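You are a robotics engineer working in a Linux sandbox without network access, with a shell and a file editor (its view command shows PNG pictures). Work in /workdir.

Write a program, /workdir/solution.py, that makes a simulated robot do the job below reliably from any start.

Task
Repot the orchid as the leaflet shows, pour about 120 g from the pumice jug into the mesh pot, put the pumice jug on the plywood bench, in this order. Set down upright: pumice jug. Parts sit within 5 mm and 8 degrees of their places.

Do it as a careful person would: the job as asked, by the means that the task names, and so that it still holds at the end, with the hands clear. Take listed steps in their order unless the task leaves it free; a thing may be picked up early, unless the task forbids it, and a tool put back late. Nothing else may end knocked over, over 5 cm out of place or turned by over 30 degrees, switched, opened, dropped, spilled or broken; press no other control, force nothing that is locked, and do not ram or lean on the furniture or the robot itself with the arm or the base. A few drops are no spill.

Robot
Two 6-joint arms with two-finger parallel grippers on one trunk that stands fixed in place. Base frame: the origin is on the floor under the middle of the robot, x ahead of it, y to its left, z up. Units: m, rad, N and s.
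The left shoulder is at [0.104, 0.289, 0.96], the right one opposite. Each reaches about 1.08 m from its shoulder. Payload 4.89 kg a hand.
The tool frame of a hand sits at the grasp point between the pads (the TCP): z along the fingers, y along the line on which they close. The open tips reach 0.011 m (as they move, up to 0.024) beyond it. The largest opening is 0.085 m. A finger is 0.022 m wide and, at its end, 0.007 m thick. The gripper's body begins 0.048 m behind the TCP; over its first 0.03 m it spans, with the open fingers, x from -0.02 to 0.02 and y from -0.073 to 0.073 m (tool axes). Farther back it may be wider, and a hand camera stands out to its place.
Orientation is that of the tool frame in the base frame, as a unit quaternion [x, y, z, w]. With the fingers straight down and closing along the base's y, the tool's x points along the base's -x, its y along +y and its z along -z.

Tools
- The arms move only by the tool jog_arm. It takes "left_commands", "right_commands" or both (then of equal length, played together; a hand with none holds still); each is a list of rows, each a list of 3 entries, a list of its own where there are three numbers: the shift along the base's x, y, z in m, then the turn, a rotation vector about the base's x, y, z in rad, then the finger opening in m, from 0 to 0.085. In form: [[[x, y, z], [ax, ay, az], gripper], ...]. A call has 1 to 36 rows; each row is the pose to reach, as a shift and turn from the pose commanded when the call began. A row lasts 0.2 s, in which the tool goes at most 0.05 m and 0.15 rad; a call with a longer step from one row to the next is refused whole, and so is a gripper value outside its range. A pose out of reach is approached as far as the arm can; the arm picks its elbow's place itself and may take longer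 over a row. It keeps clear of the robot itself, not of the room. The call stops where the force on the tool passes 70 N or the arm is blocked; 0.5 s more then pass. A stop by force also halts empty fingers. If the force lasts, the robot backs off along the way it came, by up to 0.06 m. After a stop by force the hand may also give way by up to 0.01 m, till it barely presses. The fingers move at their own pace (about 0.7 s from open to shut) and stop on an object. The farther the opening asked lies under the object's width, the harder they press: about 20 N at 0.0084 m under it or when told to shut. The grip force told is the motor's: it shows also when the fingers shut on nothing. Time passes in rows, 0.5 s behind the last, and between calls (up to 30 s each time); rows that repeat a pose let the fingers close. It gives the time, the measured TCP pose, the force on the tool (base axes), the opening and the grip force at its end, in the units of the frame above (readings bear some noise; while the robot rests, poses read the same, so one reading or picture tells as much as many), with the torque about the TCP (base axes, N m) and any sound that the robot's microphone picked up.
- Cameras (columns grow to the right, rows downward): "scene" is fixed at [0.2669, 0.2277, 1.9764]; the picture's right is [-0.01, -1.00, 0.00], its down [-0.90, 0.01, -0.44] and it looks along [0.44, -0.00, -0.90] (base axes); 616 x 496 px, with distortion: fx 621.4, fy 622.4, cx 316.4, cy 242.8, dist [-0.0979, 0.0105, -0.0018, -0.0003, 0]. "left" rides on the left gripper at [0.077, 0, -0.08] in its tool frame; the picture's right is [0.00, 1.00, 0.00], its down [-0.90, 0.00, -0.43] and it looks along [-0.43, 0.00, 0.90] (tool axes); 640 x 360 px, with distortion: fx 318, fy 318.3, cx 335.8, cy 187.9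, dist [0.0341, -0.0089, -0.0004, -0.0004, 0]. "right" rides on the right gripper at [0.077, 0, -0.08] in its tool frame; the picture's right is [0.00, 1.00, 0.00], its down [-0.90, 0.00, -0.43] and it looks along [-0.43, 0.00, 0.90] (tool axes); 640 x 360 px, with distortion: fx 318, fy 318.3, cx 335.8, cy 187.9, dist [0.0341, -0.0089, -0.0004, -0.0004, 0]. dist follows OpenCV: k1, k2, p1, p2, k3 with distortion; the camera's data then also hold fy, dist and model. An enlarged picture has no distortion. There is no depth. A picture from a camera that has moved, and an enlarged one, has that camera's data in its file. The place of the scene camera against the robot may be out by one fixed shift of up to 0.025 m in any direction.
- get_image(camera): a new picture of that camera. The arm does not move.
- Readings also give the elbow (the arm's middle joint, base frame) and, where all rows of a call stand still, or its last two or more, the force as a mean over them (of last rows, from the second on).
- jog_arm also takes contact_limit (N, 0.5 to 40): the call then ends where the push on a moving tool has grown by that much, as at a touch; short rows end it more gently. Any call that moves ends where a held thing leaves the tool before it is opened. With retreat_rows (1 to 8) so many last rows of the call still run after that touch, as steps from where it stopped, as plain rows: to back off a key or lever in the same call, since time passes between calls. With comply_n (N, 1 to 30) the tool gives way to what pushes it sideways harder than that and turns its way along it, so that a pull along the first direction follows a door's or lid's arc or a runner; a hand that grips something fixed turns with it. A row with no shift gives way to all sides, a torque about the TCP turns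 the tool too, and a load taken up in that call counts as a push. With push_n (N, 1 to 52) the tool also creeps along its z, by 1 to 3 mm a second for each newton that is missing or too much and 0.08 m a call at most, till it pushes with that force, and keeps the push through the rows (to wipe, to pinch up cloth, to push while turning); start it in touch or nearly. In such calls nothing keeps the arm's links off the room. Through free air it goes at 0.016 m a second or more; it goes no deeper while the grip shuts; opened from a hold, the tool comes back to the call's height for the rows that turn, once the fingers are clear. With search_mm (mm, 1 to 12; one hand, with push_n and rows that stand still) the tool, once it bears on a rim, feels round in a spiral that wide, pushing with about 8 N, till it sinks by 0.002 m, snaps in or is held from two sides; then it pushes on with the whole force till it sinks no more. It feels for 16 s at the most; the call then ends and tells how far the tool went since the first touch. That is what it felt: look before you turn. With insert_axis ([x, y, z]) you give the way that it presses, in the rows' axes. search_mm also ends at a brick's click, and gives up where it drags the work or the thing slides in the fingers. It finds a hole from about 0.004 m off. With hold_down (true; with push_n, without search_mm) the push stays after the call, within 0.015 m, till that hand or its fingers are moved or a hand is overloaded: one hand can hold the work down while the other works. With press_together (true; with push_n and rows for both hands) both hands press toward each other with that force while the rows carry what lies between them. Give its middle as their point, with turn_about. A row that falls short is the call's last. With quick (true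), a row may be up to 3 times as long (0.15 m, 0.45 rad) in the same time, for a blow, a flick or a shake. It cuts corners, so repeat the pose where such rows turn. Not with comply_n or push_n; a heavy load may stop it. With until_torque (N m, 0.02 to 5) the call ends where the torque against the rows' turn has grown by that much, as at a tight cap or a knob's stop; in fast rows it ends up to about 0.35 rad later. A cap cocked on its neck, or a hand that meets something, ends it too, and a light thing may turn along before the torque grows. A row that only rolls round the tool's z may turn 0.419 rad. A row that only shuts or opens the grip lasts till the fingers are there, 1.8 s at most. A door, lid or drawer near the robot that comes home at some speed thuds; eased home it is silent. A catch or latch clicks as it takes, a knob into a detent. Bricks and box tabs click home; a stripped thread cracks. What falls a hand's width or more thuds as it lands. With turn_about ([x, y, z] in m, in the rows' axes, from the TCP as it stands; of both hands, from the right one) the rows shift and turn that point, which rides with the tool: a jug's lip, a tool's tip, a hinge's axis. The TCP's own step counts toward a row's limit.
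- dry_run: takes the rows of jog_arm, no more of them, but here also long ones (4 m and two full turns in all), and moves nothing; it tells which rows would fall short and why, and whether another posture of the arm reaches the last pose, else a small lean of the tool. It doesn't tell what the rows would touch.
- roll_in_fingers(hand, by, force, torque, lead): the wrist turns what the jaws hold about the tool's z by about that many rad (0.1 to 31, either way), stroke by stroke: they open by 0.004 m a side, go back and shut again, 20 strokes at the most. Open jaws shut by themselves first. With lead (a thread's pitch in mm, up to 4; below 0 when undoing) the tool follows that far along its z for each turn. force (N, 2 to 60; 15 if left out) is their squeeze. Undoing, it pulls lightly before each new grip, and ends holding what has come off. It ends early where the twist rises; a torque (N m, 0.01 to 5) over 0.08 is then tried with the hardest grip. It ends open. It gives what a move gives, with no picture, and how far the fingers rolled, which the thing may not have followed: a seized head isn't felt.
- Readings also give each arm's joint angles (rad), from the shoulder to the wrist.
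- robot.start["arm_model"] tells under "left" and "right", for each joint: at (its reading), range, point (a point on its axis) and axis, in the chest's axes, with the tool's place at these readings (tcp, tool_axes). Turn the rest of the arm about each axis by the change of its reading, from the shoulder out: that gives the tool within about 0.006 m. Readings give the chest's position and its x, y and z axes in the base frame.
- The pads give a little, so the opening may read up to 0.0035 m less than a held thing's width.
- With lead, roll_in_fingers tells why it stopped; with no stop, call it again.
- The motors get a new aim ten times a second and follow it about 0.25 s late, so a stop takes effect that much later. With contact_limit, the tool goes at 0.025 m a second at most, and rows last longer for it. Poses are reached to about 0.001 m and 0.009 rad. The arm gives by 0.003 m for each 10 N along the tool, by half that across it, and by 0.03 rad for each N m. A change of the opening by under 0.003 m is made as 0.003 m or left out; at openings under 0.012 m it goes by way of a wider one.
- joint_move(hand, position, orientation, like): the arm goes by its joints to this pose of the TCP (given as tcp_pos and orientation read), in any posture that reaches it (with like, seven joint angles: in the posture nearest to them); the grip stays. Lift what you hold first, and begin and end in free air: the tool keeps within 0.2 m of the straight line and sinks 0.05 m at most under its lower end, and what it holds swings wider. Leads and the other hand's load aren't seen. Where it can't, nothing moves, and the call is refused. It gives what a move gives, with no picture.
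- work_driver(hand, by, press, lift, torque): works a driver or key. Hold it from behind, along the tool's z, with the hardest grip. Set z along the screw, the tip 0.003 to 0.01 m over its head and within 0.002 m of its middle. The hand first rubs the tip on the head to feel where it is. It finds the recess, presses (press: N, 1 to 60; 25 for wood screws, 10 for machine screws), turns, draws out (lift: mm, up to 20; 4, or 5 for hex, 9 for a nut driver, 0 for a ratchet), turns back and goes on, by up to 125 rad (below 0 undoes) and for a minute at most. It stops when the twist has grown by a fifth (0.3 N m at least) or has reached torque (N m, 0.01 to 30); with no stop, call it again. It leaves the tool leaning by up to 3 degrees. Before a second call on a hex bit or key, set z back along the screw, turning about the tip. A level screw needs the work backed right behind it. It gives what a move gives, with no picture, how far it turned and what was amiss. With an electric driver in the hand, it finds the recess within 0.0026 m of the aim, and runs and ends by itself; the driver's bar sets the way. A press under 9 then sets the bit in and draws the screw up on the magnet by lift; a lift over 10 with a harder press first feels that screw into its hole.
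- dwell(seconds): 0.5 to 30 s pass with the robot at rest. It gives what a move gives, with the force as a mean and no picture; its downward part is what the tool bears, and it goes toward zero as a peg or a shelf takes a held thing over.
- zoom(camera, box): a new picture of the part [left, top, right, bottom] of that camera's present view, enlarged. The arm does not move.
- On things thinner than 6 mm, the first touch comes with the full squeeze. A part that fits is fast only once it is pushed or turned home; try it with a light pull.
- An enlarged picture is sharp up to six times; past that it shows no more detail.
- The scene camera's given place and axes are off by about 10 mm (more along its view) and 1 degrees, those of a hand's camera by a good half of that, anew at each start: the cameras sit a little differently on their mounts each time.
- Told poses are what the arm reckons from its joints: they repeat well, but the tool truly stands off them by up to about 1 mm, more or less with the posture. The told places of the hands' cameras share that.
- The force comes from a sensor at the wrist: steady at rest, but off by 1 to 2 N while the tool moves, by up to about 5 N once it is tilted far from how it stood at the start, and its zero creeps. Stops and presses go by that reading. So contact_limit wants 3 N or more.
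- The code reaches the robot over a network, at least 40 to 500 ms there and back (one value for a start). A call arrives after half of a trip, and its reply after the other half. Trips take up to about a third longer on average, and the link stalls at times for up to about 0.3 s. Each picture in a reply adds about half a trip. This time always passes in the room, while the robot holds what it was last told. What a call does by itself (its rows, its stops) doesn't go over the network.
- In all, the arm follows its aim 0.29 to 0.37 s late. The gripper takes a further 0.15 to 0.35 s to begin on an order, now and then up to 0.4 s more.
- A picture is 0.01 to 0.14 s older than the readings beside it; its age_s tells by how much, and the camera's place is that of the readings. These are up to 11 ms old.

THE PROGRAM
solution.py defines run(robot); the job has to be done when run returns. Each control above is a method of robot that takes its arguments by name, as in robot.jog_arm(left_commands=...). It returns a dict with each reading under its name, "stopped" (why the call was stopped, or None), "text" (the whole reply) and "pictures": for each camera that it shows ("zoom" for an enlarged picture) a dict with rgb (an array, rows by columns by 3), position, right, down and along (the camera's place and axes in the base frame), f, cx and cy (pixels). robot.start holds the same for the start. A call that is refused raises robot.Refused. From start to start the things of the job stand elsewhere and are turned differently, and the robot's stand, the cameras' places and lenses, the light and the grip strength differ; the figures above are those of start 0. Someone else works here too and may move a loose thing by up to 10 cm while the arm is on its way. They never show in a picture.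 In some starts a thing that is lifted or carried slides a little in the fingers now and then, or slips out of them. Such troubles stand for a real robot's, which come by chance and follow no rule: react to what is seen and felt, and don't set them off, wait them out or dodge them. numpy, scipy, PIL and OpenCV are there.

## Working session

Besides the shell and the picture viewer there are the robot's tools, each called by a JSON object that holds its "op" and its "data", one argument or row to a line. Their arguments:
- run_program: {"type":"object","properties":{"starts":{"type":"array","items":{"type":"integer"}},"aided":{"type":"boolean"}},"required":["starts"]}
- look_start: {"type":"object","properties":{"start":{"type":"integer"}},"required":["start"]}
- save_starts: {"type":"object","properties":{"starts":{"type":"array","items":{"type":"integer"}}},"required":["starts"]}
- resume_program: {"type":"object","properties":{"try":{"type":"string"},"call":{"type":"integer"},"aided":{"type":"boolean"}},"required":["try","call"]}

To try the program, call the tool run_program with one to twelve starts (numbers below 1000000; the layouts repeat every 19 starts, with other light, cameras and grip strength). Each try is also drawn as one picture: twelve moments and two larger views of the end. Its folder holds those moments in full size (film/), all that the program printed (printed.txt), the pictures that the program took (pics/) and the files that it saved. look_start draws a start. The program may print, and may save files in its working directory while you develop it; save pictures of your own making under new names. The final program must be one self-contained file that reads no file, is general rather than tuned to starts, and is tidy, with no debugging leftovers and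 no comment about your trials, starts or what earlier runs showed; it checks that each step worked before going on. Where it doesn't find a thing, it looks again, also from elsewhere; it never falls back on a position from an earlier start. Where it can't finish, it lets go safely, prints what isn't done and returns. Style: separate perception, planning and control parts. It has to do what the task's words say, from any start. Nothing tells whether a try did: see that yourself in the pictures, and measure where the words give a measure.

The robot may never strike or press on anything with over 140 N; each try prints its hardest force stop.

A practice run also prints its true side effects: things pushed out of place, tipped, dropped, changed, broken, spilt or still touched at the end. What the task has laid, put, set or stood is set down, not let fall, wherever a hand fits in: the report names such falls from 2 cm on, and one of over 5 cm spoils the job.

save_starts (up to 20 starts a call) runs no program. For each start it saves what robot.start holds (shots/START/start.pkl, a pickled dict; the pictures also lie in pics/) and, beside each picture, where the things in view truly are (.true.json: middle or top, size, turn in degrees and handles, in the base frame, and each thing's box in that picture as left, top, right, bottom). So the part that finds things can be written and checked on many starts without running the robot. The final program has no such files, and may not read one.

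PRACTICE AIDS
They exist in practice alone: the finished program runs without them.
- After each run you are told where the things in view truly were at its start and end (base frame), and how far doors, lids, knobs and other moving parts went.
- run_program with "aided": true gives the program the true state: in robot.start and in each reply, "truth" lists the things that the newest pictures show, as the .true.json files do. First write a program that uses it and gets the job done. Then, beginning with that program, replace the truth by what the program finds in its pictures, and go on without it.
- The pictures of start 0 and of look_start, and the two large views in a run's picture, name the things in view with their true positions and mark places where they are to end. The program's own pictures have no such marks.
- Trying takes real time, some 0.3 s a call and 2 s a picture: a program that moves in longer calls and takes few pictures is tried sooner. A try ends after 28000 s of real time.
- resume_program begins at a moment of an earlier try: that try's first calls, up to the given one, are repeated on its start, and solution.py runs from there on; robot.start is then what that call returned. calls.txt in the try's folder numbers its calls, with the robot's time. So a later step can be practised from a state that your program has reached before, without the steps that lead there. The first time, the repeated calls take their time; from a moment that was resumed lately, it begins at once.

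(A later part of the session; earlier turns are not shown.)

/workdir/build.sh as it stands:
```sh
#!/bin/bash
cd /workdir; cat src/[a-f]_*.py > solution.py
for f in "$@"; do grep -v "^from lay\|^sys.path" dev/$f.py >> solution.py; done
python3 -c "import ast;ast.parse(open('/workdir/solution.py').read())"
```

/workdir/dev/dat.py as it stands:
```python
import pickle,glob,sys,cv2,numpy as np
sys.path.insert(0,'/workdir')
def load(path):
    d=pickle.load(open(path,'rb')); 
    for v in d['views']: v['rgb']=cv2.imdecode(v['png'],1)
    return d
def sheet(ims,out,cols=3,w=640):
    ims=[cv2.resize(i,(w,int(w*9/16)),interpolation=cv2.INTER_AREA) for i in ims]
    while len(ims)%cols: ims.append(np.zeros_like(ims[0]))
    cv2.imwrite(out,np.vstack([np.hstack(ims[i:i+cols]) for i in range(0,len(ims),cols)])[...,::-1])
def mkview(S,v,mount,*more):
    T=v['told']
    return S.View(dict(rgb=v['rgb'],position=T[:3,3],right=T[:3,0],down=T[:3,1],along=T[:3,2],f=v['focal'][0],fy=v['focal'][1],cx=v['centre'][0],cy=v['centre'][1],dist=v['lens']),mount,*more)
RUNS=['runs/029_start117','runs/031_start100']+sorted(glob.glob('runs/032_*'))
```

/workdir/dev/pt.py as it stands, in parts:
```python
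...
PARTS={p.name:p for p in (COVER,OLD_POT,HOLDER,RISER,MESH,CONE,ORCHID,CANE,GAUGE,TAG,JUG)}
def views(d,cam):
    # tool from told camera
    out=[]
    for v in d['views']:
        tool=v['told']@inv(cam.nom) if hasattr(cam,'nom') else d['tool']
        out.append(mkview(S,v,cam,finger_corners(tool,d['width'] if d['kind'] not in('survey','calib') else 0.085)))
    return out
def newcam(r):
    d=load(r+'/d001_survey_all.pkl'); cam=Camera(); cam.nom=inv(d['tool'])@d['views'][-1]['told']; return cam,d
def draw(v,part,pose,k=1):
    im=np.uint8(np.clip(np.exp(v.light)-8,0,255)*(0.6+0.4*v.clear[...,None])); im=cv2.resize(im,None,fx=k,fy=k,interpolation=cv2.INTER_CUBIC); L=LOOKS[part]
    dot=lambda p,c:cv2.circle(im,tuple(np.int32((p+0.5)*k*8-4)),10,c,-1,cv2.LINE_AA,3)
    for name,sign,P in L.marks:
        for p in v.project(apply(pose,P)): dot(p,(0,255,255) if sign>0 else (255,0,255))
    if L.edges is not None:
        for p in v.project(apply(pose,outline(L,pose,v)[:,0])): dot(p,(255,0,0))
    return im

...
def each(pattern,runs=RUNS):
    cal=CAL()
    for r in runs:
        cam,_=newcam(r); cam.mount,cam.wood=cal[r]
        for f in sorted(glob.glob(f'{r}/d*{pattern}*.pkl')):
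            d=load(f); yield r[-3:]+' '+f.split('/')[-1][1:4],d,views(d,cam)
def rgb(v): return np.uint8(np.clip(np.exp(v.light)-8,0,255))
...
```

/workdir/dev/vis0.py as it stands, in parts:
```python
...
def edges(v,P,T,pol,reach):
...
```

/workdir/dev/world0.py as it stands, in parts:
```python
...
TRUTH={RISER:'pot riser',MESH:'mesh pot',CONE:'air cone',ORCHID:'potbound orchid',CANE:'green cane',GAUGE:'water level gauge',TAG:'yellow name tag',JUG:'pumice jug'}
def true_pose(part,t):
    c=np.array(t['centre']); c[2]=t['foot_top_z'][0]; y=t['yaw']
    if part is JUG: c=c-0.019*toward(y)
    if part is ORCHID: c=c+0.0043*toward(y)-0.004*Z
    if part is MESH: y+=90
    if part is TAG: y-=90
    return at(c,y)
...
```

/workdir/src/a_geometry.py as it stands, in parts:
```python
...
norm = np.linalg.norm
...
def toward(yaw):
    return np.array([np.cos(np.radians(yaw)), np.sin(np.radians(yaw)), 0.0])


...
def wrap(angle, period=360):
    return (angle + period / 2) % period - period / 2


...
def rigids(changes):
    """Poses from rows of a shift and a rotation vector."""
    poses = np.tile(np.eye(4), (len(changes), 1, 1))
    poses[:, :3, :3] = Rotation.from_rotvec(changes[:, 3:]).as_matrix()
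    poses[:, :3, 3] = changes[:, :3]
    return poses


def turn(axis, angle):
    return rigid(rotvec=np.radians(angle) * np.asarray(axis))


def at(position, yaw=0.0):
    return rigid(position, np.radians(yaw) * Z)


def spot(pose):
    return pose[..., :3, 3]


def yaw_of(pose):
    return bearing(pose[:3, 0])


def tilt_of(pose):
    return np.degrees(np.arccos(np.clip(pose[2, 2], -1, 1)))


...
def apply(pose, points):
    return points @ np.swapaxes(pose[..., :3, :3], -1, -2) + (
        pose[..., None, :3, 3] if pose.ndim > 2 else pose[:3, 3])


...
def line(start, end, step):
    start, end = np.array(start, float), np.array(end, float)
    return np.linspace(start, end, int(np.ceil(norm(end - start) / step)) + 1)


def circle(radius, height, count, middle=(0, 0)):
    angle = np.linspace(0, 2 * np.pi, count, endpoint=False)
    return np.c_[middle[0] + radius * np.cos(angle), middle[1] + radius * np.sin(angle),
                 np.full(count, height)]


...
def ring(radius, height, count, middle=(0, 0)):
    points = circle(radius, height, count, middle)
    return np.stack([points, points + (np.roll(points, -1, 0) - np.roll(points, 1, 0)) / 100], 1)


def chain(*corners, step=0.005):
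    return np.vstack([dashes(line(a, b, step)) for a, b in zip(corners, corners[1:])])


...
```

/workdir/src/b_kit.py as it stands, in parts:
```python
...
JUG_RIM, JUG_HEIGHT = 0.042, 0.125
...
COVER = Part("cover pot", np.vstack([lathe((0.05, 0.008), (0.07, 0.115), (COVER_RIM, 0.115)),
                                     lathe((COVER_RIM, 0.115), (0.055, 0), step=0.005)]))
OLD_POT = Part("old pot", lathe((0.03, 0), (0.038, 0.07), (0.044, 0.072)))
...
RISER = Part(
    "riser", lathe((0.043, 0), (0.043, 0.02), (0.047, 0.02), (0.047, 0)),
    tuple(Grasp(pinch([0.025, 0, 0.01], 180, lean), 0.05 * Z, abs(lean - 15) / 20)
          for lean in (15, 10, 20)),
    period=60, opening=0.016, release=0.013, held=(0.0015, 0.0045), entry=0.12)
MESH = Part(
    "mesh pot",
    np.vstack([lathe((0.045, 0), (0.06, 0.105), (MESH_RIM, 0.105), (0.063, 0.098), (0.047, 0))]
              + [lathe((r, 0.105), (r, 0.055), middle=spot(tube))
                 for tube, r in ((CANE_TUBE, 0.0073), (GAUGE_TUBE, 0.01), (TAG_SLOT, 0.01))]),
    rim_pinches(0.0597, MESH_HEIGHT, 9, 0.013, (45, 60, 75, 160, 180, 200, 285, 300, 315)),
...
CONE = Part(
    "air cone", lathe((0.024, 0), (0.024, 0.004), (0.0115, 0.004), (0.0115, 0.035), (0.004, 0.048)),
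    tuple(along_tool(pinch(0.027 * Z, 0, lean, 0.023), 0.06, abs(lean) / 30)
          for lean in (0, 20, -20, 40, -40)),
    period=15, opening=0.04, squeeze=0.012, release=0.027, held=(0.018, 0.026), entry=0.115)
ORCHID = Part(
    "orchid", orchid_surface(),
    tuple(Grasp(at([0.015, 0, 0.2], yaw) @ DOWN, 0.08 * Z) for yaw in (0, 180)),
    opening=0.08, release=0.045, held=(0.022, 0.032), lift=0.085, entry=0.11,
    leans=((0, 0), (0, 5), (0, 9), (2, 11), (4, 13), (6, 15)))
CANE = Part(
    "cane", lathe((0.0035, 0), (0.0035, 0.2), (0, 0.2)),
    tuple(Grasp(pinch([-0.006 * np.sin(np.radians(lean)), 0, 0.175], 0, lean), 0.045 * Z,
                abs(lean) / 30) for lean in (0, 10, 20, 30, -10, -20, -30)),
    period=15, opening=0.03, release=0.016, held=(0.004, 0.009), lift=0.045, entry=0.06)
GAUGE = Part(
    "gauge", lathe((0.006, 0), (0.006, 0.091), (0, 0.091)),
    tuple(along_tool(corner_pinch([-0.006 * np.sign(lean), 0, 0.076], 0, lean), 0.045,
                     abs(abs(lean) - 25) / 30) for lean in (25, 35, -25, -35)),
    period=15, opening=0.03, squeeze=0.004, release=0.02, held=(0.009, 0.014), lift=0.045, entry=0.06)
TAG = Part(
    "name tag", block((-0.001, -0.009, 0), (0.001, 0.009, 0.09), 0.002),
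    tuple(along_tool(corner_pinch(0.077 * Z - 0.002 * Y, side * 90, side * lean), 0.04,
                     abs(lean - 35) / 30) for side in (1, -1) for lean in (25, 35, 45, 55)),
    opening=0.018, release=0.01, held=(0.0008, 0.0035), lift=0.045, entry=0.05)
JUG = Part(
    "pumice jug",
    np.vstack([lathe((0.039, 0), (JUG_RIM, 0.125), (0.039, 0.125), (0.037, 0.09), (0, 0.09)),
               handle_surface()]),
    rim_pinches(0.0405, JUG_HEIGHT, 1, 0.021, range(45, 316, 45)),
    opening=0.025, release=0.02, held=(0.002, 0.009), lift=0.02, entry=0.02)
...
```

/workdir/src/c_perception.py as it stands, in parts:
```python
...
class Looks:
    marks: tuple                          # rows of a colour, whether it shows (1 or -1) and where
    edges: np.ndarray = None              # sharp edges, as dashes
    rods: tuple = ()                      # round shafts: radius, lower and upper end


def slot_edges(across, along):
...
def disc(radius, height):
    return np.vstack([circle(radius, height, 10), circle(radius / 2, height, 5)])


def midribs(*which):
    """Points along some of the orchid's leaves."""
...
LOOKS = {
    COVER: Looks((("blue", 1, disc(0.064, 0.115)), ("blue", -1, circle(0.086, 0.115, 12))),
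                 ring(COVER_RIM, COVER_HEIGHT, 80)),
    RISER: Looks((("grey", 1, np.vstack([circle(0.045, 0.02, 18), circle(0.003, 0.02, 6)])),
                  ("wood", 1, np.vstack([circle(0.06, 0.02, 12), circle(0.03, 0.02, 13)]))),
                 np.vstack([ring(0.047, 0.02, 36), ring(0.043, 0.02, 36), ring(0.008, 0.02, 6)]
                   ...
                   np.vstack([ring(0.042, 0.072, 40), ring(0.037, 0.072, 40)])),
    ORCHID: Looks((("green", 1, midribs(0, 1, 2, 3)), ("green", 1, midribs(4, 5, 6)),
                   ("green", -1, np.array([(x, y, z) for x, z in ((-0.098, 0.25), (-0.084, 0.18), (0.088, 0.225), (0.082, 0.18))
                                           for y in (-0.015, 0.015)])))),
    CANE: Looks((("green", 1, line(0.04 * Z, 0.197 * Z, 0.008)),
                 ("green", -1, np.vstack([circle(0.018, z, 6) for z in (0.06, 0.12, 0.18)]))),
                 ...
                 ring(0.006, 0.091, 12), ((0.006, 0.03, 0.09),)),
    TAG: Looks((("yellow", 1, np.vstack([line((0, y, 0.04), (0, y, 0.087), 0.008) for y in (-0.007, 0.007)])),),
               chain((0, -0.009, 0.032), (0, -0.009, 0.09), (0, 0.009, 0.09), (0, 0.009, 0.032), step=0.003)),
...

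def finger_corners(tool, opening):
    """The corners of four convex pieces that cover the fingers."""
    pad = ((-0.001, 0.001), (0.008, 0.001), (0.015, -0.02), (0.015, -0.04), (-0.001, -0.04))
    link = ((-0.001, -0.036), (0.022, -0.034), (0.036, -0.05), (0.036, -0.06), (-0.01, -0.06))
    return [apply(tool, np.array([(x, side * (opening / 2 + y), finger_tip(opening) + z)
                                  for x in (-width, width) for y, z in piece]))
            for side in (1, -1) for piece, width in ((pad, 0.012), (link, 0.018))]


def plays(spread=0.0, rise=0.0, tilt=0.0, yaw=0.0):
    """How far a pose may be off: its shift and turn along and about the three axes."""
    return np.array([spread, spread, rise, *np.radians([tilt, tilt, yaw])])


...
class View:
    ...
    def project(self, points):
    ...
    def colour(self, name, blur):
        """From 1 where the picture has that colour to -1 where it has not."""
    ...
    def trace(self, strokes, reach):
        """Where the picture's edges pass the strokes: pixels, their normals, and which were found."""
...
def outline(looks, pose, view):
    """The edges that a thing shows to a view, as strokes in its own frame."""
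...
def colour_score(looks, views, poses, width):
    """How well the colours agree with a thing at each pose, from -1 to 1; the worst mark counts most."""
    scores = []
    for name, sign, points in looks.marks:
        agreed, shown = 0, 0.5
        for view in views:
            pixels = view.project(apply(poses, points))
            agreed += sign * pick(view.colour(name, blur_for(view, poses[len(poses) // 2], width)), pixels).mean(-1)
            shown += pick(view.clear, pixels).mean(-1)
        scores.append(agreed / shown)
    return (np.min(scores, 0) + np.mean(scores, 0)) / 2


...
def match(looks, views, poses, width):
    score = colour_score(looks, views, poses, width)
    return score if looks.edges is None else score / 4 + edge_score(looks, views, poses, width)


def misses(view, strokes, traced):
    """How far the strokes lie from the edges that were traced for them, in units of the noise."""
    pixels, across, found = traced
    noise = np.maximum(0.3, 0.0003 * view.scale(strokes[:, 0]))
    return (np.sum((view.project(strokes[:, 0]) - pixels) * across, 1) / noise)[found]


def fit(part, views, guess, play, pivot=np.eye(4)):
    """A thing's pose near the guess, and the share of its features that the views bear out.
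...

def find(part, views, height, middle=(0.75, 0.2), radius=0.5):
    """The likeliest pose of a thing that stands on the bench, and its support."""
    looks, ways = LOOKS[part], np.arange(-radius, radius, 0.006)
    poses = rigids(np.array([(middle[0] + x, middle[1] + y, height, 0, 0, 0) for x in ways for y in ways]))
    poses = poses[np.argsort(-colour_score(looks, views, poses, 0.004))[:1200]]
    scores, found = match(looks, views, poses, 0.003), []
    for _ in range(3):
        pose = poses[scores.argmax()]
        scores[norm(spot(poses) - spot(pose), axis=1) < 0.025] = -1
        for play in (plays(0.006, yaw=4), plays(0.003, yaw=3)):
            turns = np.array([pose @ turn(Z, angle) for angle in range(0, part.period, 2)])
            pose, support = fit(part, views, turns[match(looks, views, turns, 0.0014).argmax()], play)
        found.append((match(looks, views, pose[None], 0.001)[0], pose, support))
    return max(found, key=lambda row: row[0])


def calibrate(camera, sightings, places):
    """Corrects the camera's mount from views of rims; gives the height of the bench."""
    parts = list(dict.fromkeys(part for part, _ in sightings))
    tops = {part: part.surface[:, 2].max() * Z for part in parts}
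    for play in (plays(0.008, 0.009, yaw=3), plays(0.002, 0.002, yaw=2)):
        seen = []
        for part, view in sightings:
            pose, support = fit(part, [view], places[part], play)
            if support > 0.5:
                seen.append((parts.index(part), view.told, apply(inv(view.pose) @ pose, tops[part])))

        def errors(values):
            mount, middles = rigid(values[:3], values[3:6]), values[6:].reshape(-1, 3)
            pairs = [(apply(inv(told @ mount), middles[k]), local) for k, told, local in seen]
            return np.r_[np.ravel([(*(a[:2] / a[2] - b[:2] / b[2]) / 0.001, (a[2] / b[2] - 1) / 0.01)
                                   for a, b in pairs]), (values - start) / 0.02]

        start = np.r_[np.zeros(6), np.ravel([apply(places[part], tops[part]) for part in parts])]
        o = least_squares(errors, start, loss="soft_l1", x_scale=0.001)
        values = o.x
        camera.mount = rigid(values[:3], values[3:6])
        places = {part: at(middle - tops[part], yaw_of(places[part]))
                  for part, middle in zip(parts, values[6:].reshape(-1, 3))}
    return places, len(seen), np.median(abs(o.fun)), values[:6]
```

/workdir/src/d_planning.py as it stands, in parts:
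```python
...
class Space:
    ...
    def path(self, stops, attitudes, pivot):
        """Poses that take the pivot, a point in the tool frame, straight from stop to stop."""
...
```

View /tmp/a.png

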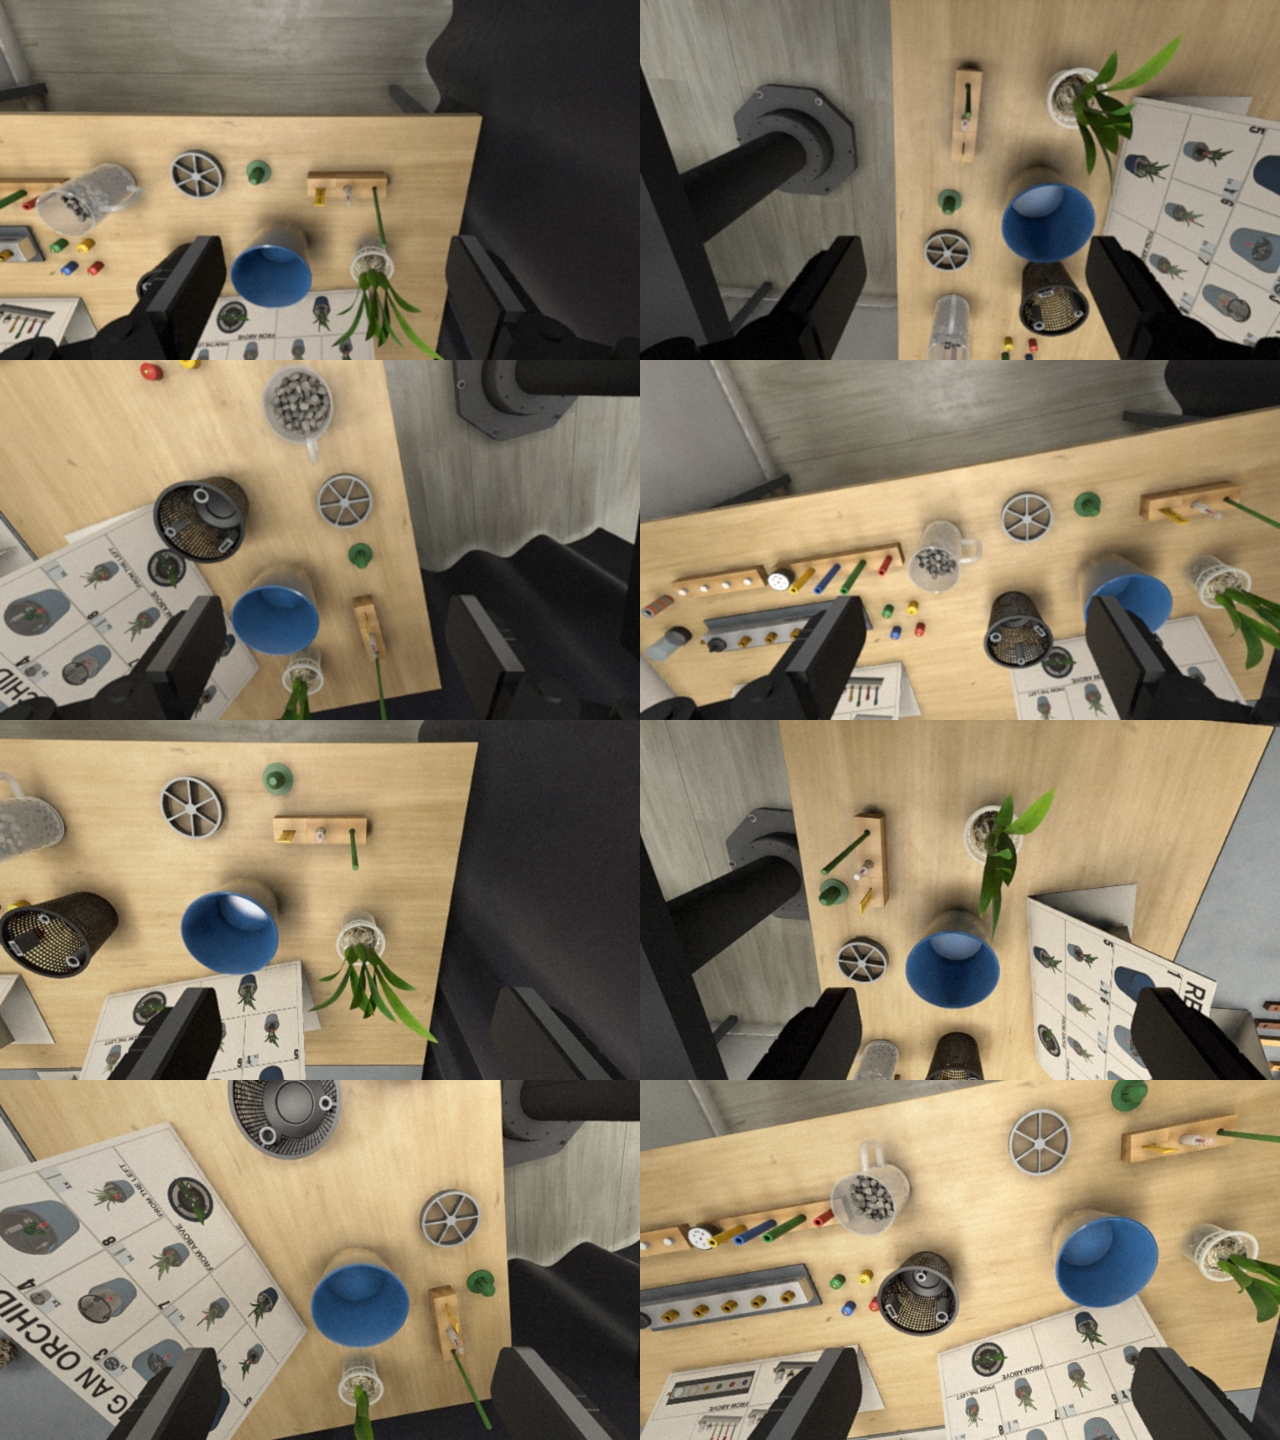

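```bash
cd /workdir; python3 - <<'E'
import re
s=open('src/c_perception.py').read()
s=s.replace('''    rods: tuple = ()                      # round shafts: radius, lower and upper end
''','''    rods: tuple = ()                      # round shafts: radius, lower and upper end
    sides: tuple = ()                     # further marks, which move when the thing is turned
''')
a=s.index('    ORCHID: Looks('); b=s.index('    CANE: Looks(')
s=s[:a]+'''    ORCHID: Looks((("green", 1, line(0.085 * Z, 0.2 * Z, 0.01)),),
                  sides=(("green", 1, midribs(0, 1, 2, 3)), ("green", 1, midribs(4, 5, 6)),
                         ("green", -1, np.array([(x, y, z) for y in (-0.015, 0.015) for x, z in (
                             (-0.098, 0.25), (-0.084, 0.18), (0.088, 0.225), (0.082, 0.18))])))),
'''+s[b:]
a=s.index('    TAG: Looks('); b=s.index('def finger_corners')
s=s[:a]+'''    TAG: Looks((("yellow", 1, line(0.04 * Z, 0.087 * Z, 0.004)),),
               chain((0, -0.009, 0.032), (0, -0.009, 0.09), (0, 0.009, 0.09), (0, 0.009, 0.032), step=0.003),
               sides=(("yellow", 1, np.vstack([line((0, y, 0.04), (0, y, 0.087), 0.008) for y in (-0.007, 0.007)])),)),
    JUG: Looks((("grey", 1, np.vstack([disc(0.03, 0.03), disc(0.03, 0.06)])),
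                ("grey", -1, np.vstack([circle(0.06, 0, 14), circle(0.055, 0.125, 14)]))),
               np.vstack([ring(JUG_RIM, JUG_HEIGHT, 40), ring(0.039, JUG_HEIGHT, 40)]
                         + [chain((0.047, y, 0.103), (0.066, y, 0.102), (0.0745, y, 0.093), (0.0745, y, 0.04), step=0.004)
                            for y in (-0.0055, 0.0055)]), ((0.0405, 0.005, 0.12),),
               (("grey", 1, line((0.05, 0, 0.103), (0.072, 0, 0.098), 0.004)),)),
}


'''+s[b:]
s=s.replace("for name, sign, points in looks.marks:","for name, sign, points in looks.marks + looks.sides:")
s=s.replace('''    poses = poses[np.argsort(-colour_score(looks, views, poses, 0.004))[:1200]]
    scores, found = match(looks, views, poses, 0.003), []''','''    unturned = replace(looks, sides=())
    poses = poses[np.argsort(-colour_score(unturned, views, poses, 0.003))[:1200]]
    scores, found = match(unturned, views, poses, 0.003), []''')
open('src/c_perception.py','w').write(s)
s=open('dev/pt.py').read().replace("in L.marks:","in L.marks+L.sides:"); open('dev/pt.py','w').write(s)
E
./build.sh world0
cat > dev/t_cal.py <<'E'
import sys; sys.path[:0]=['/workdir','/workdir/dev']
from pt import *
from multiprocessing import Pool
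cv2.setNumThreads(1)
def one(r):
    t=time.time(); cam,d=newcam(r); V=views(d,cam)
    cam.wood=np.median(np.vstack([v.light[v.colour('wood',1.0)>0.5] for v in V]),0); V=views(d,cam)
    W={COVER:find(COVER,V,0.74)[1]}
    W,n,res,m0=calibrate(cam,[(COVER,v) for v in V],W); V=views(d,cam)
    for p in (RISER,MESH): W[p]=find(p,V,W[COVER][2,3])[1]
    W,n,res,m0=calibrate(cam,[(p,v) for v in V for p in W],W); V=views(d,cam)
    e0=[(spot(W[p])-spot(d['places'][p.name]))[2]*1000 for p in W]; z=np.median([W[p][2,3] for p in W])
    o=[]
    for p in (RISER,MESH,CONE,ORCHID,CANE,TAG,JUG):
        sc,P,su=find(p,V,z+(0.006 if p in (CANE,TAG) else 0.004 if p is ORCHID else 0),*((spot(W[CANE]),0.13) if p is TAG else ())); T=d['places'][p.name]; W[p]=P
        o.append(f"{p.name[:4]} {norm((spot(P)-spot(T))[:2])*1000:3.0f} {wrap(yaw_of(P)-yaw_of(T),p.period if p is not TAG else 180):4.0f} {sc:.2f} {su:.2f}")
    print(r[-3:],n,np.round(e0),' | '.join(o),f"{time.time()-t:.0f}s",flush=True)
with Pool(2) as p: p.map(one,RUNS,1)
E
OMP_NUM_THREADS=1 python3 dev/t_cal.py
```

```text
117 9 [2. 0. 2.] rise   3   -0 0.40 0.58 | mesh   4   -0 0.67 0.47 | air    3   -0 0.46 0.45 | orch   1    1 0.64 0.64 | cane   1   -0 0.38 0.20 | name   3   -1 0.42 0.89 | pumi   2   -2 0.29 0.26 23s
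100 11 [8. 7. 9.] rise   1    0 0.71 0.60 | mesh   2   -0 0.74 0.57 | air    1   -4 0.79 0.67 | orch   4    1 0.67 0.67 | cane   1   -2 0.65 0.30 | name   1    2 0.53 0.64 | pumi   2   -0 0.36 0.33 24s
101 5 [-1.  0.  6.] rise   2   -0 0.73 0.36 | mesh   3    1 0.44 0.30 | air    2    2 0.58 0.34 | orch  46  137 0.45 0.45 | cane   1   -2 0.64 0.31 | name   1    7 0.59 0.53 | pumi   3    1 0.45 0.26 23s
102 5 [4. 0. 3.] rise   0    0 0.75 0.35 | mesh   2    1 0.55 0.29 | air    1    4 0.63 0.58 | orch  19  165 0.54 0.54 | cane   3   -2 0.49 0.25 | name   1   -1 0.47 0.67 | pumi   2  -70 0.24 0.22 23s
104 9 [12. 11. 13.] rise   1    1 0.72 0.51 | mesh   1    0 0.54 0.50 | air    1   -6 0.72 0.64 | orch   5   -2 0.65 0.65 | cane   1    0 0.62 0.26 | name   1   -2 0.53 0.63 | pumi   1   -0 0.22 0.29 23s
103 10 [-6. -8. -5.] rise   2   -0 0.72 0.52 | mesh   1    0 0.75 0.55 | air    2    0 0.78 0.66 | orch   2   -1 0.60 0.60 | cane   1   -0 0.44 0.21 | name   2   -0 0.45 0.75 | pumi   1    1 0.51 0.30 24s
106 8 [ -9. -12. -10.] rise   0   -0 0.79 0.49 | mesh   1    1 0.72 0.48 | air    1   -2 0.80 0.71 | orch   2   -0 0.73 0.73 | cane   2   -2 0.66 0.22 | name   1    2 0.51 0.69 | pumi   3   -1 0.32 0.40 23s
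105 8 [ 3. -1.  3.] rise   1    1 0.79 0.36 | mesh   2    0 0.61 0.32 | air    0   -1 0.66 0.50 | orch   3    2 0.65 0.65 | cane   2    3 0.44 0.23 | name   1    6 0.48 0.54 | pumi   3   -0 0.40 0.25 24s
108 7 [10.  6.  6.] rise   1    1 0.79 0.45 | mesh   2    0 0.58 0.42 | air    2   -0 0.72 0.47 | orch   3    3 0.56 0.56 | cane   2   -2 0.60 0.22 | name   2    2 0.49 0.60 | pumi   3    1 0.31 0.31 24s
109 4 [-12. -17. -11.] rise   1   -0 0.76 0.31 | mesh   2    1 0.55 0.26 | air    3   -1 0.77 0.53 | orch   3   -0 0.53 0.53 | cane   2    4 0.53 0.28 | name   1   -1 0.47 0.53 | pumi   4    3 0.46 0.25 25s
110 10 [-9. -9. -6.] rise   1   -0 0.78 0.52 | mesh   1   -1 0.64 0.42 | air    1    6 0.68 0.67 | orch  28  147 0.51 0.51 | cane   0   -2 0.43 0.36 | name   1   -5 0.53 0.60 | pumi   2    1 0.50 0.25 24s
111 11 [5. 5. 6.] rise   1    0 0.81 0.59 | mesh   1   -0 0.72 0.48 | air    2    4 0.81 0.68 | orch   3    1 0.66 0.66 | cane   2   -2 0.66 0.24 | name   2   -0 0.51 0.61 | pumi   3   -2 0.30 0.32 24s
114 7 [ 0. -4.  0.] rise   1   -0 0.79 0.48 | mesh   0    1 0.37 0.56 | air    1    3 0.76 0.71 | orch   3    2 0.56 0.56 | cane   1    0 0.53 0.38 | name   0   -4 0.61 0.62 | pumi   0    0 0.48 0.25 25s
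```

```bash
cd /workdir; python3 - <<'E'
s=open('src/c_perception.py').read()
a=s.index('def find('); b=s.index('def calibrate(')
s=s[:a]+'''def turned(poses, angles):
    return (poses[..., None, :, :] @ np.array([turn(Z, angle) for angle in angles])).reshape(-1, 4, 4)


def find(part, views, middle, radius):
    """The likeliest pose of a thing that stands upright within a radius, and its support."""
    looks, ways = LOOKS[part], np.arange(-radius, radius + 0.001, min(0.006, radius / 5))
    poses = rigids(np.array([(*middle + x * X + y * Y, 0, 0, 0) for x in ways for y in ways]))
    for score, count in ((colour_score, 1200), (match, 120)):
        poses = poses[np.argsort(-score(replace(looks, sides=()), views, poses, 0.003))[:count]]
    poses = turned(poses, range(0, part.period, 15))
    scores, found = match(looks, views, poses, 0.003), []
    for _ in range(3):
        pose = poses[scores.argmax()]
        scores[(norm(spot(poses) - spot(pose), axis=1) < 0.02) & (poses[:, :3, 0] @ pose[:3, 0] > 0)] = -1
        for play in (plays(0.005, yaw=4), plays(0.003, yaw=3)):
            turns = turned(pose, range(0, part.period, 2))
            pose, support = fit(part, views, turns[match(looks, views, turns, 0.0014).argmax()], play)
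        found.append((match(looks, views, pose[None], 0.001)[0], pose, support))
    return max(found, key=lambda row: row[0])


'''+s[b:]
open('src/c_perception.py','w').write(s)
s=open('dev/t_cal.py').read()
s=s.replace("find(COVER,V,0.74)","find(COVER,V,M+0.74*Z,0.45)").replace("find(p,V,W[COVER][2,3])","find(p,V,M+W[COVER][2,3]*Z,0.45)").replace("def one","M=np.array([0.75,0.2,0])\ndef one")
s=s.replace("find(p,V,z+(0.006 if p in (CANE,TAG) else 0.004 if p is ORCHID else 0),*((spot(W[CANE]),0.13) if p is TAG else ()))","find(p,V,*((spot(W[CANE]),0.13) if p is TAG else (M+Z*(z+(0.006 if p is CANE else 0.004 if p is ORCHID else 0)),0.45)))")
open('dev/t_cal.py','w').write(s)
E
./build.sh world0; OMP_NUM_THREADS=1 python3 dev/t_cal.py
cat > dev/t_look.py <<'E'
import sys; sys.path[:0]=['/workdir','/workdir/dev']
from pt import *
from multiprocessing import Pool
cv2.setNumThreads(1)
p=PARTS[sys.argv[1]]; kind=sys.argv[2] if len(sys.argv)>2 else 'look'
def one(r):
    o=[]
    for tag,d,V in each(f"{kind}_{p.name.replace(' ','')}",[r]):
        t=d['truth'][TRUTH[p]]; T=true_pose(p,t)
        if T[2,3]>0.747: continue
        rg=np.random.default_rng(1); t0=time.time(); m=spot(T)+[*rg.normal(size=2)*0.003,0]; m[2]=round(d['places'][p.name][2,3],3)
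        sc,P,su=find(p,V,m,0.015)
        e=(spot(P)-spot(T)) if p is not CANE else apply(P,0.1*Z)-t['centre']
        neg=find(p,V,m+0.045*toward(rg.uniform(0,360)),0.015)
        o.append(f"{tag} {e*1000} {wrap(yaw_of(P)-yaw_of(T),p.period if p is not TAG else 180):5.1f} tilt {t['tilt']} sc {sc:.2f} su {su:.2f} | neg {neg[0]:.2f} {neg[2]:.2f} {norm((spot(neg[1])-spot(T))[:2])*1000:.0f} {time.time()-t0:.1f}s")
    return o
with Pool(2) as pool:
    for o in pool.map(one,RUNS,1): print(*o,sep='\n')
E
export OMP_NUM_THREADS=1; for p in riser "mesh pot" "air cone"; do echo $p; python3 dev/t_look.py "$p"; done
```

```text
117 9 [2. 0. 2.] rise   3   -0 0.40 0.58 | mesh   4   -0 0.67 0.46 | air    3   -5 0.45 0.45 | orch   1    1 0.64 0.64 | cane   1    0 0.38 0.18 | name   3   -1 0.42 0.90 | pumi   2   -2 0.29 0.26 26s
100 12 [9. 7. 8.] rise   1    1 0.70 0.56 | mesh   2   -0 0.74 0.57 | air    1   -0 0.79 0.62 | orch   3    3 0.67 0.67 | cane   1   -2 0.65 0.26 | name   2    1 0.52 0.63 | pumi   2   -0 0.36 0.33 28s
101 7 [ 3. -1.  4.] rise   2    0 0.80 0.39 | mesh   1    1 0.48 0.36 | air    2    1 0.64 0.53 | orch   3    1 0.52 0.52 | cane   3   -2 0.71 0.32 | name   3    3 0.62 0.66 | pumi   2    1 0.48 0.27 26s
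102 6 [4. 0. 2.] rise   0    1 0.75 0.41 | mesh   2    2 0.56 0.37 | air    1    2 0.64 0.61 | orch   3   -1 0.63 0.63 | cane   3   -0 0.50 0.23 | name   1   -1 0.48 0.66 | pumi   2  -70 0.25 0.22 27s
103 9 [-6. -8. -6.] rise   2   -0 0.72 0.49 | mesh   1    0 0.75 0.53 | air    2    0 0.77 0.67 | orch   2   -1 0.60 0.60 | cane   2    0 0.44 0.19 | name   2    0 0.48 0.75 | pumi   2    1 0.51 0.30 26s
104 9 [12. 11. 13.] rise   1    0 0.72 0.52 | mesh   1   -0 0.54 0.49 | air    1    1 0.71 0.64 | orch   5   -2 0.65 0.65 | cane   1   -4 0.62 0.26 | name   1   -2 0.53 0.64 | pumi   1   -2 0.22 0.28 26s
105 8 [ 3. -1.  3.] rise   1    1 0.79 0.37 | mesh   2    0 0.61 0.33 | air    0   -1 0.66 0.50 | orch   3    2 0.65 0.65 | cane   2    3 0.43 0.21 | name   1    6 0.48 0.53 | pumi   3    0 0.40 0.24 27s
106 10 [-10. -12. -11.] rise   1   -0 0.80 0.58 | mesh   1    1 0.71 0.48 | air    0   -6 0.80 0.68 | orch   1   -0 0.73 0.73 | cane   2   -2 0.66 0.22 | name   1    2 0.51 0.68 | pumi   3   -3 0.33 0.34 27s
108 7 [10.  7.  6.] rise   1    1 0.78 0.44 | mesh   2    0 0.61 0.34 | air    2    5 0.71 0.48 | orch   2    3 0.57 0.57 | cane   2   -2 0.60 0.23 | name   2    1 0.49 0.65 | pumi   1   -0 0.32 0.30 27s
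109 4 [-11. -16. -11.] rise   2    1 0.75 0.32 | mesh   2    1 0.56 0.28 | air    3   -1 0.77 0.52 | orch   3   -0 0.53 0.53 | cane 171   -5 0.27 0.23 | name 313  -65 0.18 0.23 | pumi   4    3 0.47 0.26 28s
110 10 [-8. -9. -6.] rise   1   -0 0.78 0.52 | mesh   1   -1 0.64 0.42 | air    1    5 0.68 0.69 | orch  28  147 0.52 0.52 | cane   0   -7 0.44 0.36 | name   1   -5 0.53 0.60 | pumi   2    1 0.50 0.25 28s
111 11 [4. 5. 6.] rise   1    0 0.81 0.58 | mesh   1   -0 0.72 0.49 | air    2    2 0.81 0.70 | orch   3    1 0.66 0.66 | cane   2   -2 0.66 0.24 | name   2   -0 0.51 0.60 | pumi   3   -2 0.30 0.31 28s
114 6 [ 1. -3.  1.] rise   1   -0 0.79 0.48 | mesh   0   -0 0.37 0.52 | air    1    5 0.76 0.68 | orch   2    1 0.56 0.56 | cane   1    2 0.53 0.40 | name   0   -4 0.61 0.64 | pumi   1    0 0.48 0.25 26s
riser
117 003 [0.6 0.6 0. ]  -0.0 tilt 0 sc 0.64 su 0.90 | neg 0.14 0.24 52 1.4s
100 003 [0.4 0.6 0. ]   0.5 tilt 0 sc 0.57 su 0.90 | neg 0.13 0.19 50 1.5s
101 003 [ 0.3 -0.3  0. ]  -0.4 tilt 0 sc 0.65 su 0.90 | neg 0.13 0.21 49 1.4s
102 003 [ 0.  -0.2  0. ]  -0.1 tilt 0 sc 0.67 su 0.90 | neg 0.17 0.22 48 1.4s
103 003 [0.3 1.5 0. ]  -0.2 tilt 0 sc 0.66 su 0.88 | neg 0.14 0.26 52 1.4s
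104 003 [0.9 0.5 0. ]   0.2 tilt 0 sc 0.66 su 0.89 | neg 0.66 0.89 1 1.3s
105 003 [ 0.  -0.5  0. ]   0.3 tilt 0 sc 0.66 su 0.90 | neg 0.14 0.17 48 1.4s
106 003 [-0.1 -0.6  0. ]  -0.3 tilt 0 sc 0.66 su 0.90 | neg 0.66 0.90 1 1.3s
108 003 [-0.6  0.3  0. ]   0.4 tilt 0 sc 0.63 su 0.90 | neg 0.14 0.23 51 1.3s
109 003 [ 0.1 -0.7  0. ]  -0.4 tilt 0 sc 0.64 su 0.90 | neg 0.13 0.22 50 1.5s
110 003 [0.1 0.6 0. ]  -0.0 tilt 0 sc 0.65 su 0.90 | neg 0.14 0.24 51 1.4s
111 003 [-0.6  0.9  0. ]   0.0 tilt 0 sc 0.66 su 0.90 | neg 0.13 0.22 51 1.5s
114 003 [-1.4  0.8  0. ]  -0.2 tilt 0 sc 0.64 su 0.90 | neg 0.14 0.22 49 1.3s
mesh pot
117 009 [ 1.9 -0.1  0. ]  -0.0 tilt 0 sc 0.67 su 0.44 | neg 0.35 0.35 11 1.9s
100 009 [-0.1  1.2  0. ]   0.1 tilt 0 sc 0.73 su 0.61 | neg 0.48 0.53 1 1.8s
101 009 [ 0.6 -0.9  0. ]   0.5 tilt 0 sc 0.73 su 0.64 | neg 0.31 0.31 7 1.6s
102 009 [ 1.4 -0.2  0. ]   0.5 tilt 0 sc 0.72 su 0.47 | neg 0.73 0.45 1 1.8s
103 009 [0.7 0.9 0. ]   0.2 tilt 0 sc 0.69 su 0.42 | neg 0.69 0.42 1 1.7s
104 009 [0.9 0.7 0. ]   0.3 tilt 0 sc 0.68 su 0.51 | neg 0.39 0.39 8 1.8s
105 009 [ 1.3 -0.5  0. ]  -0.2 tilt 0 sc 0.73 su 0.61 | neg 0.72 0.59 1 1.7s
106 009 [ 0.6 -0.6  0. ]   0.3 tilt 0 sc 0.72 su 0.64 | neg 0.37 0.37 14 1.8s
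108 009 [-0.8  0.3  0. ]   0.1 tilt 0 sc 0.68 su 0.51 | neg 0.67 0.51 1 1.7s
109 009 [ 0.1 -1.2  0. ]  -0.1 tilt 0 sc 0.77 su 0.64 | neg 0.77 0.66 1 1.7s
110 009 [ 0.6 -0.3  0. ]  -0.4 tilt 0 sc 0.76 su 0.61 | neg 0.41 0.31 8 1.6s
111 009 [-1.1  0.8  0. ]  -0.0 tilt 0 sc 0.73 su 0.72 | neg 0.36 0.33 8 1.7s
111 011 [-1.3  0.6  0. ]   0.3 tilt 0 sc 0.74 su 0.74 | neg 0.35 0.32 7 1.6s
114 009 [-0.7  0.7  0. ]   0.3 tilt 0 sc 0.75 su 0.63 | neg 0.75 0.62 1 1.6s
air cone
117 014 [0.8 0.5 0. ]   2.5 tilt 0 sc 0.64 su 0.62 | neg -0.02 0.00 80 1.2s
117 018 [0.7 1.  0. ]   5.9 tilt 0 sc 0.68 su 0.55 | neg -0.02 0.00 69 1.0s
100 015 [0.3 0.9 0. ]   5.7 tilt 0 sc 0.65 su 0.43 | neg 0.65 0.42 1 1.1s
101 015 [-0.1 -0.3  0. ]  -0.3 tilt 0 sc 0.64 su 0.54 | neg -0.08 0.02 43 1.0s
101 017 [ 0.4 -1.   0. ]   0.3 tilt 0 sc 0.67 su 0.64 | neg -0.03 0.00 49 1.0s
102 015 [ 0.6 -0.1  0. ]  -4.0 tilt 0 sc 0.67 su 0.51 | neg 0.02 0.05 70 1.1s
103 015 [0.4 1.2 0. ]  -2.3 tilt 0 sc 0.64 su 0.51 | neg 0.32 0.22 14 1.0s
104 015 [0.4 0.5 0. ]  -4.3 tilt 0 sc 0.60 su 0.46 | neg 0.01 0.00 78 1.1s
105 015 [1.3 0.3 0. ]   6.3 tilt 0 sc 0.68 su 0.53 | neg -0.03 0.09 49 1.0s
106 015 [0.5 0.1 0. ]  -0.5 tilt 0 sc 0.69 su 0.61 | neg 0.00 0.00 73 1.0s
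108 015 [-0.1  0.4  0. ]  -3.1 tilt 0 sc 0.64 su 0.42 | neg -0.04 0.06 55 1.1s
109 015 [-0.3 -1.   0. ]  -0.1 tilt 0 sc 0.67 su 0.55 | neg -0.01 0.00 77 1.0s
110 015 [0.8 0.4 0. ]  -3.9 tilt 0 sc 0.60 su 0.55 | neg -0.06 0.05 44 1.0s
111 017 [-1.7  1.2  0. ]  -5.5 tilt 0 sc 0.65 su 0.74 | neg -0.04 0.00 56 1.0s
114 020 [-1.5  1.2  0. ]  -3.5 tilt 0 sc 0.69 su 0.65 | neg -0.01 0.00 51 0.9s
```

```bash
cd /workdir; cat > /tmp/s.py <<'E'
import sys; sys.path[:0]=['/workdir','/workdir/dev']
from pt import *
ims=[]
for tag,d,V in each('look_orchid',['runs/032_start110','runs/032_start104','runs/032_start101']):
    t=d['truth'][TRUTH[ORCHID]]; T=true_pose(ORCHID,t); print(tag,t['centre'],t['yaw'],t['tilt'],t['foot_top_z'])
    if T[2,3]>0.747: continue
    for v in V:
        im=draw(v,ORCHID,T); 
        for p in v.project(apply(at(spot(T)-0.004*Z),LOOKS[OLD_POT].edges[:,0])): cv2.circle(im,tuple(np.int32(p*8)),8,(255,0,0),-1,cv2.LINE_AA,3)
        ims.append(im)
sheet(ims[:6],'/tmp/a.png',2,800)
E
python3 /tmp/s.py
```

```text
110 021 [0.834, 0.5, 0.869] -99.0 0 [0.744, 0.994]
110 026 [0.827, 0.266, 0.902] -88.0 0 [0.777, 1.027]
104 021 [0.724, 0.372, 0.869] -97.0 0 [0.744, 0.994]
104 026 [0.681, 0.164, 0.902] -90.0 0 [0.777, 1.027]
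101 023 [0.902, 0.394, 0.869] -125.0 0 [0.744, 0.994]
101 027 [0.893, 0.381, 0.869] -116.0 0 [0.744, 0.994]
101 032 [0.879, 0.165, 0.902] -93.0 0 [0.777, 1.027]
```

View /tmp/a.png

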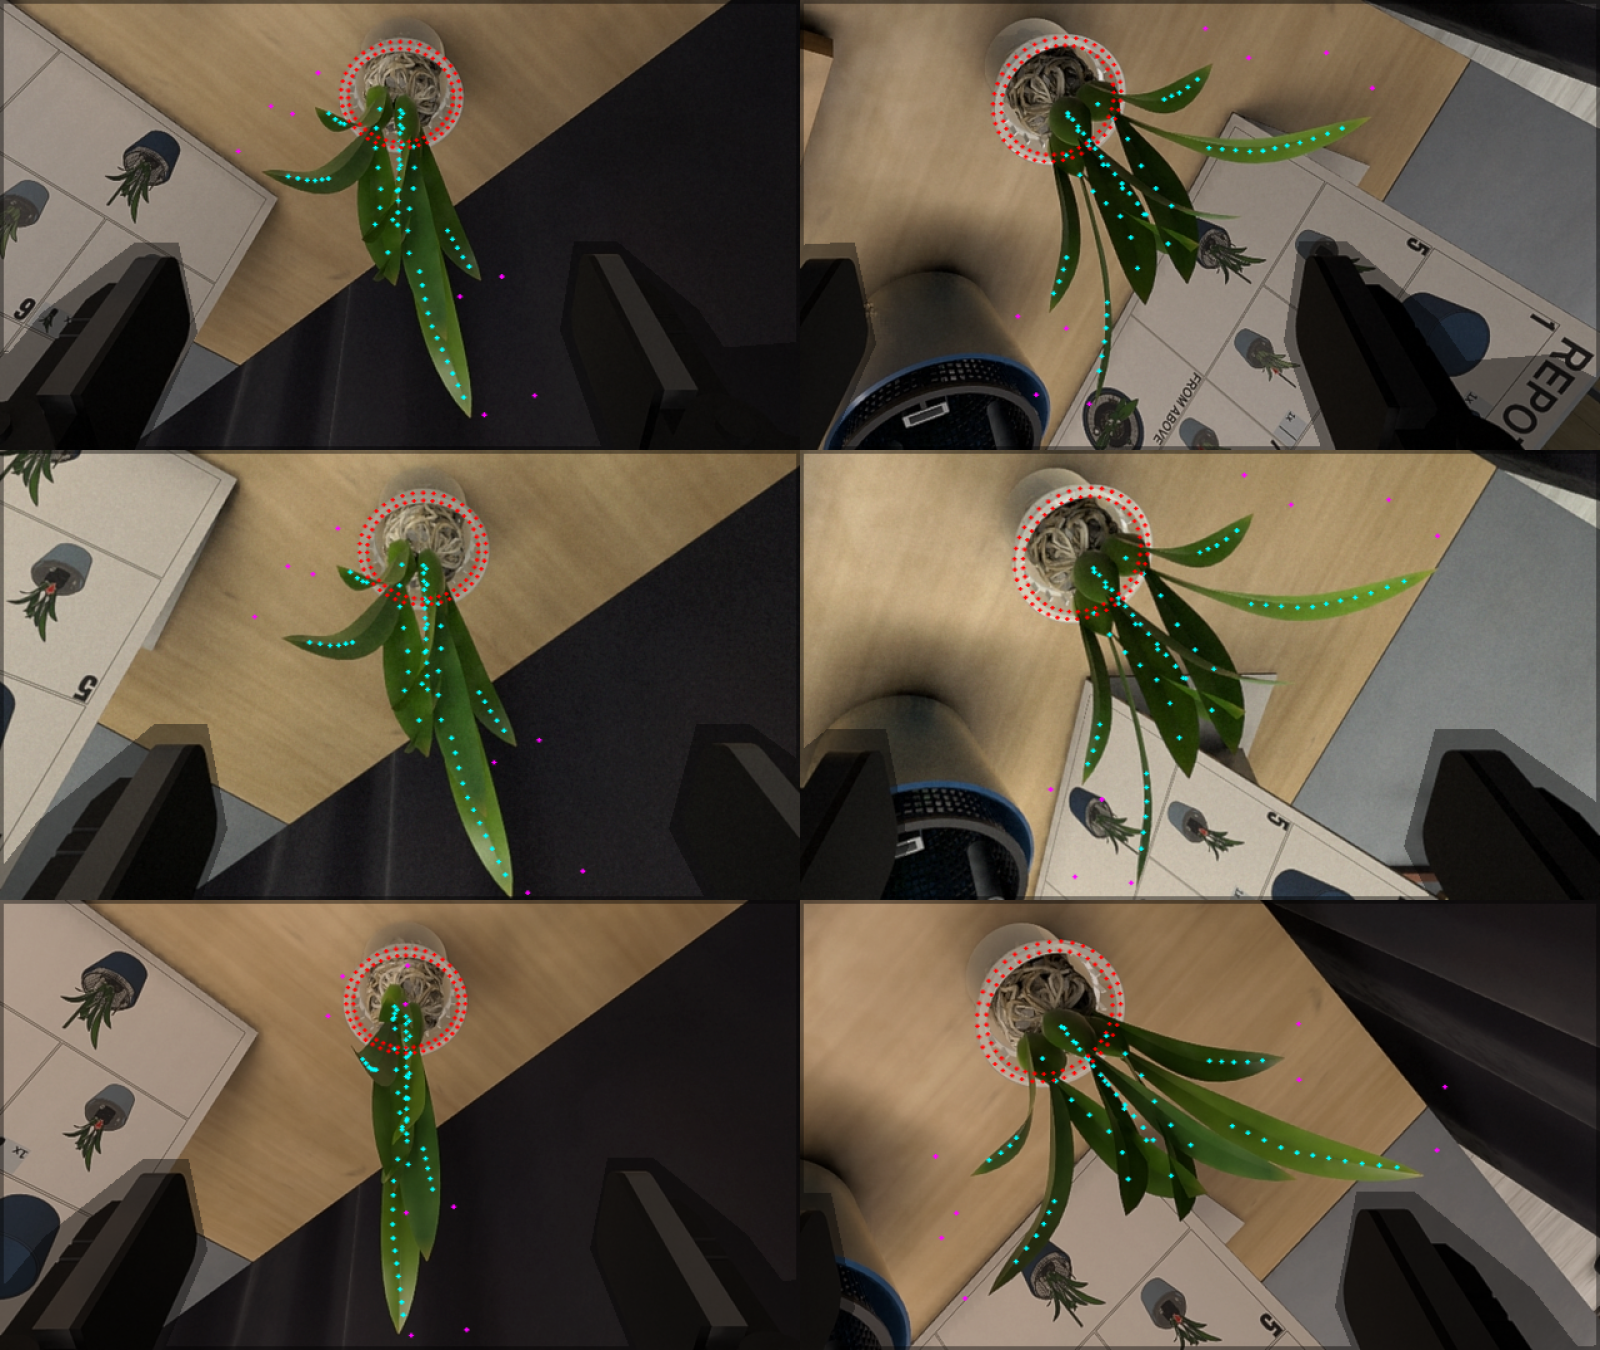

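```bash
cd /workdir; cat >> dev/pt.py <<'E'
def audit(v,part,pose,size=530,pad=1.15):
    L=LOOKS[part]; sh=outline(L,pose,v); st=apply(pose,sh); tr=v.trace(st,0.0008); px=v.project(st[:,0])
    e=np.full(len(st),9.); e[tr[2]]=misses(v,st,tr)
    lo,hi=px.min(0),px.max(0); c=(lo+hi)/2; h=(hi-lo).max()/2*pad; k=size/(2*h)
    M=np.array([[k,0,size/2-k*c[0]],[0,k,size/2-k*c[1]]]); im=cv2.warpAffine(rgb(v),M,(size,size),flags=cv2.INTER_CUBIC)
    for p,x in zip(px,e): cv2.circle(im,tuple(np.int32((M@[*p,1])*8)),9,(0,255,0) if abs(x)<1.5 else (255,0,0) if x==9 else (255,160,0),-1,cv2.LINE_AA,3)
    return im
def tile(ims,out='/tmp/a.png',cols=3):
    ims=list(ims)
    while len(ims)%cols: ims.append(np.zeros_like(ims[0]))
    cv2.imwrite(out,np.vstack([np.hstack(ims[i:i+cols]) for i in range(0,len(ims),cols)])[...,::-1])
E
cat > /tmp/s.py <<'E'
import sys; sys.path[:0]=['/workdir','/workdir/dev']
from pt import *
ims=[]
for p in (MESH,CONE,JUG,CANE,GAUGE,TAG):
  for tag,d,V in list(each('look_'+p.name.replace(' ',''),['runs/032_start103']))[:1]:
    t=d['truth'][TRUTH[p]]; T=true_pose(p,t); T[2,3]=d['places'][p.name][2,3]
    P,su=fit(p,V,T,plays(0.002,0,2 if p in (CANE,GAUGE,TAG) else 0,3)); print(p.name,(spot(P)-spot(T))*1000,su,tilt_of(P),yaw_of(P))
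    ims+=[audit(v,p,P) for v in V]
tile(ims)
E
python3 /tmp/s.py
```

```text
mesh pot [0.7 0.8 0. ] 0.42567567567567566 8.537736462515939e-07 -94.84345985720724
air cone [0.4 1.2 0. ] 0.5434782608695652 0.0 -16.02756704651264
pumice jug [2.5 0.8 0. ] 0.4879518072289157 0.0 -0.7830142744258173
cane [-2.2  3.6  0. ] 0.9134615384615384 1.9801891770331166 -90.1240690398462
gauge [0.8 1.4 0. ] 0.6634615384615384 0.3773538449947388 -89.99485757238523
name tag [-0.6  1.5  0. ] 0.9782608695652174 0.6884689873772847 178.1646509604914
```

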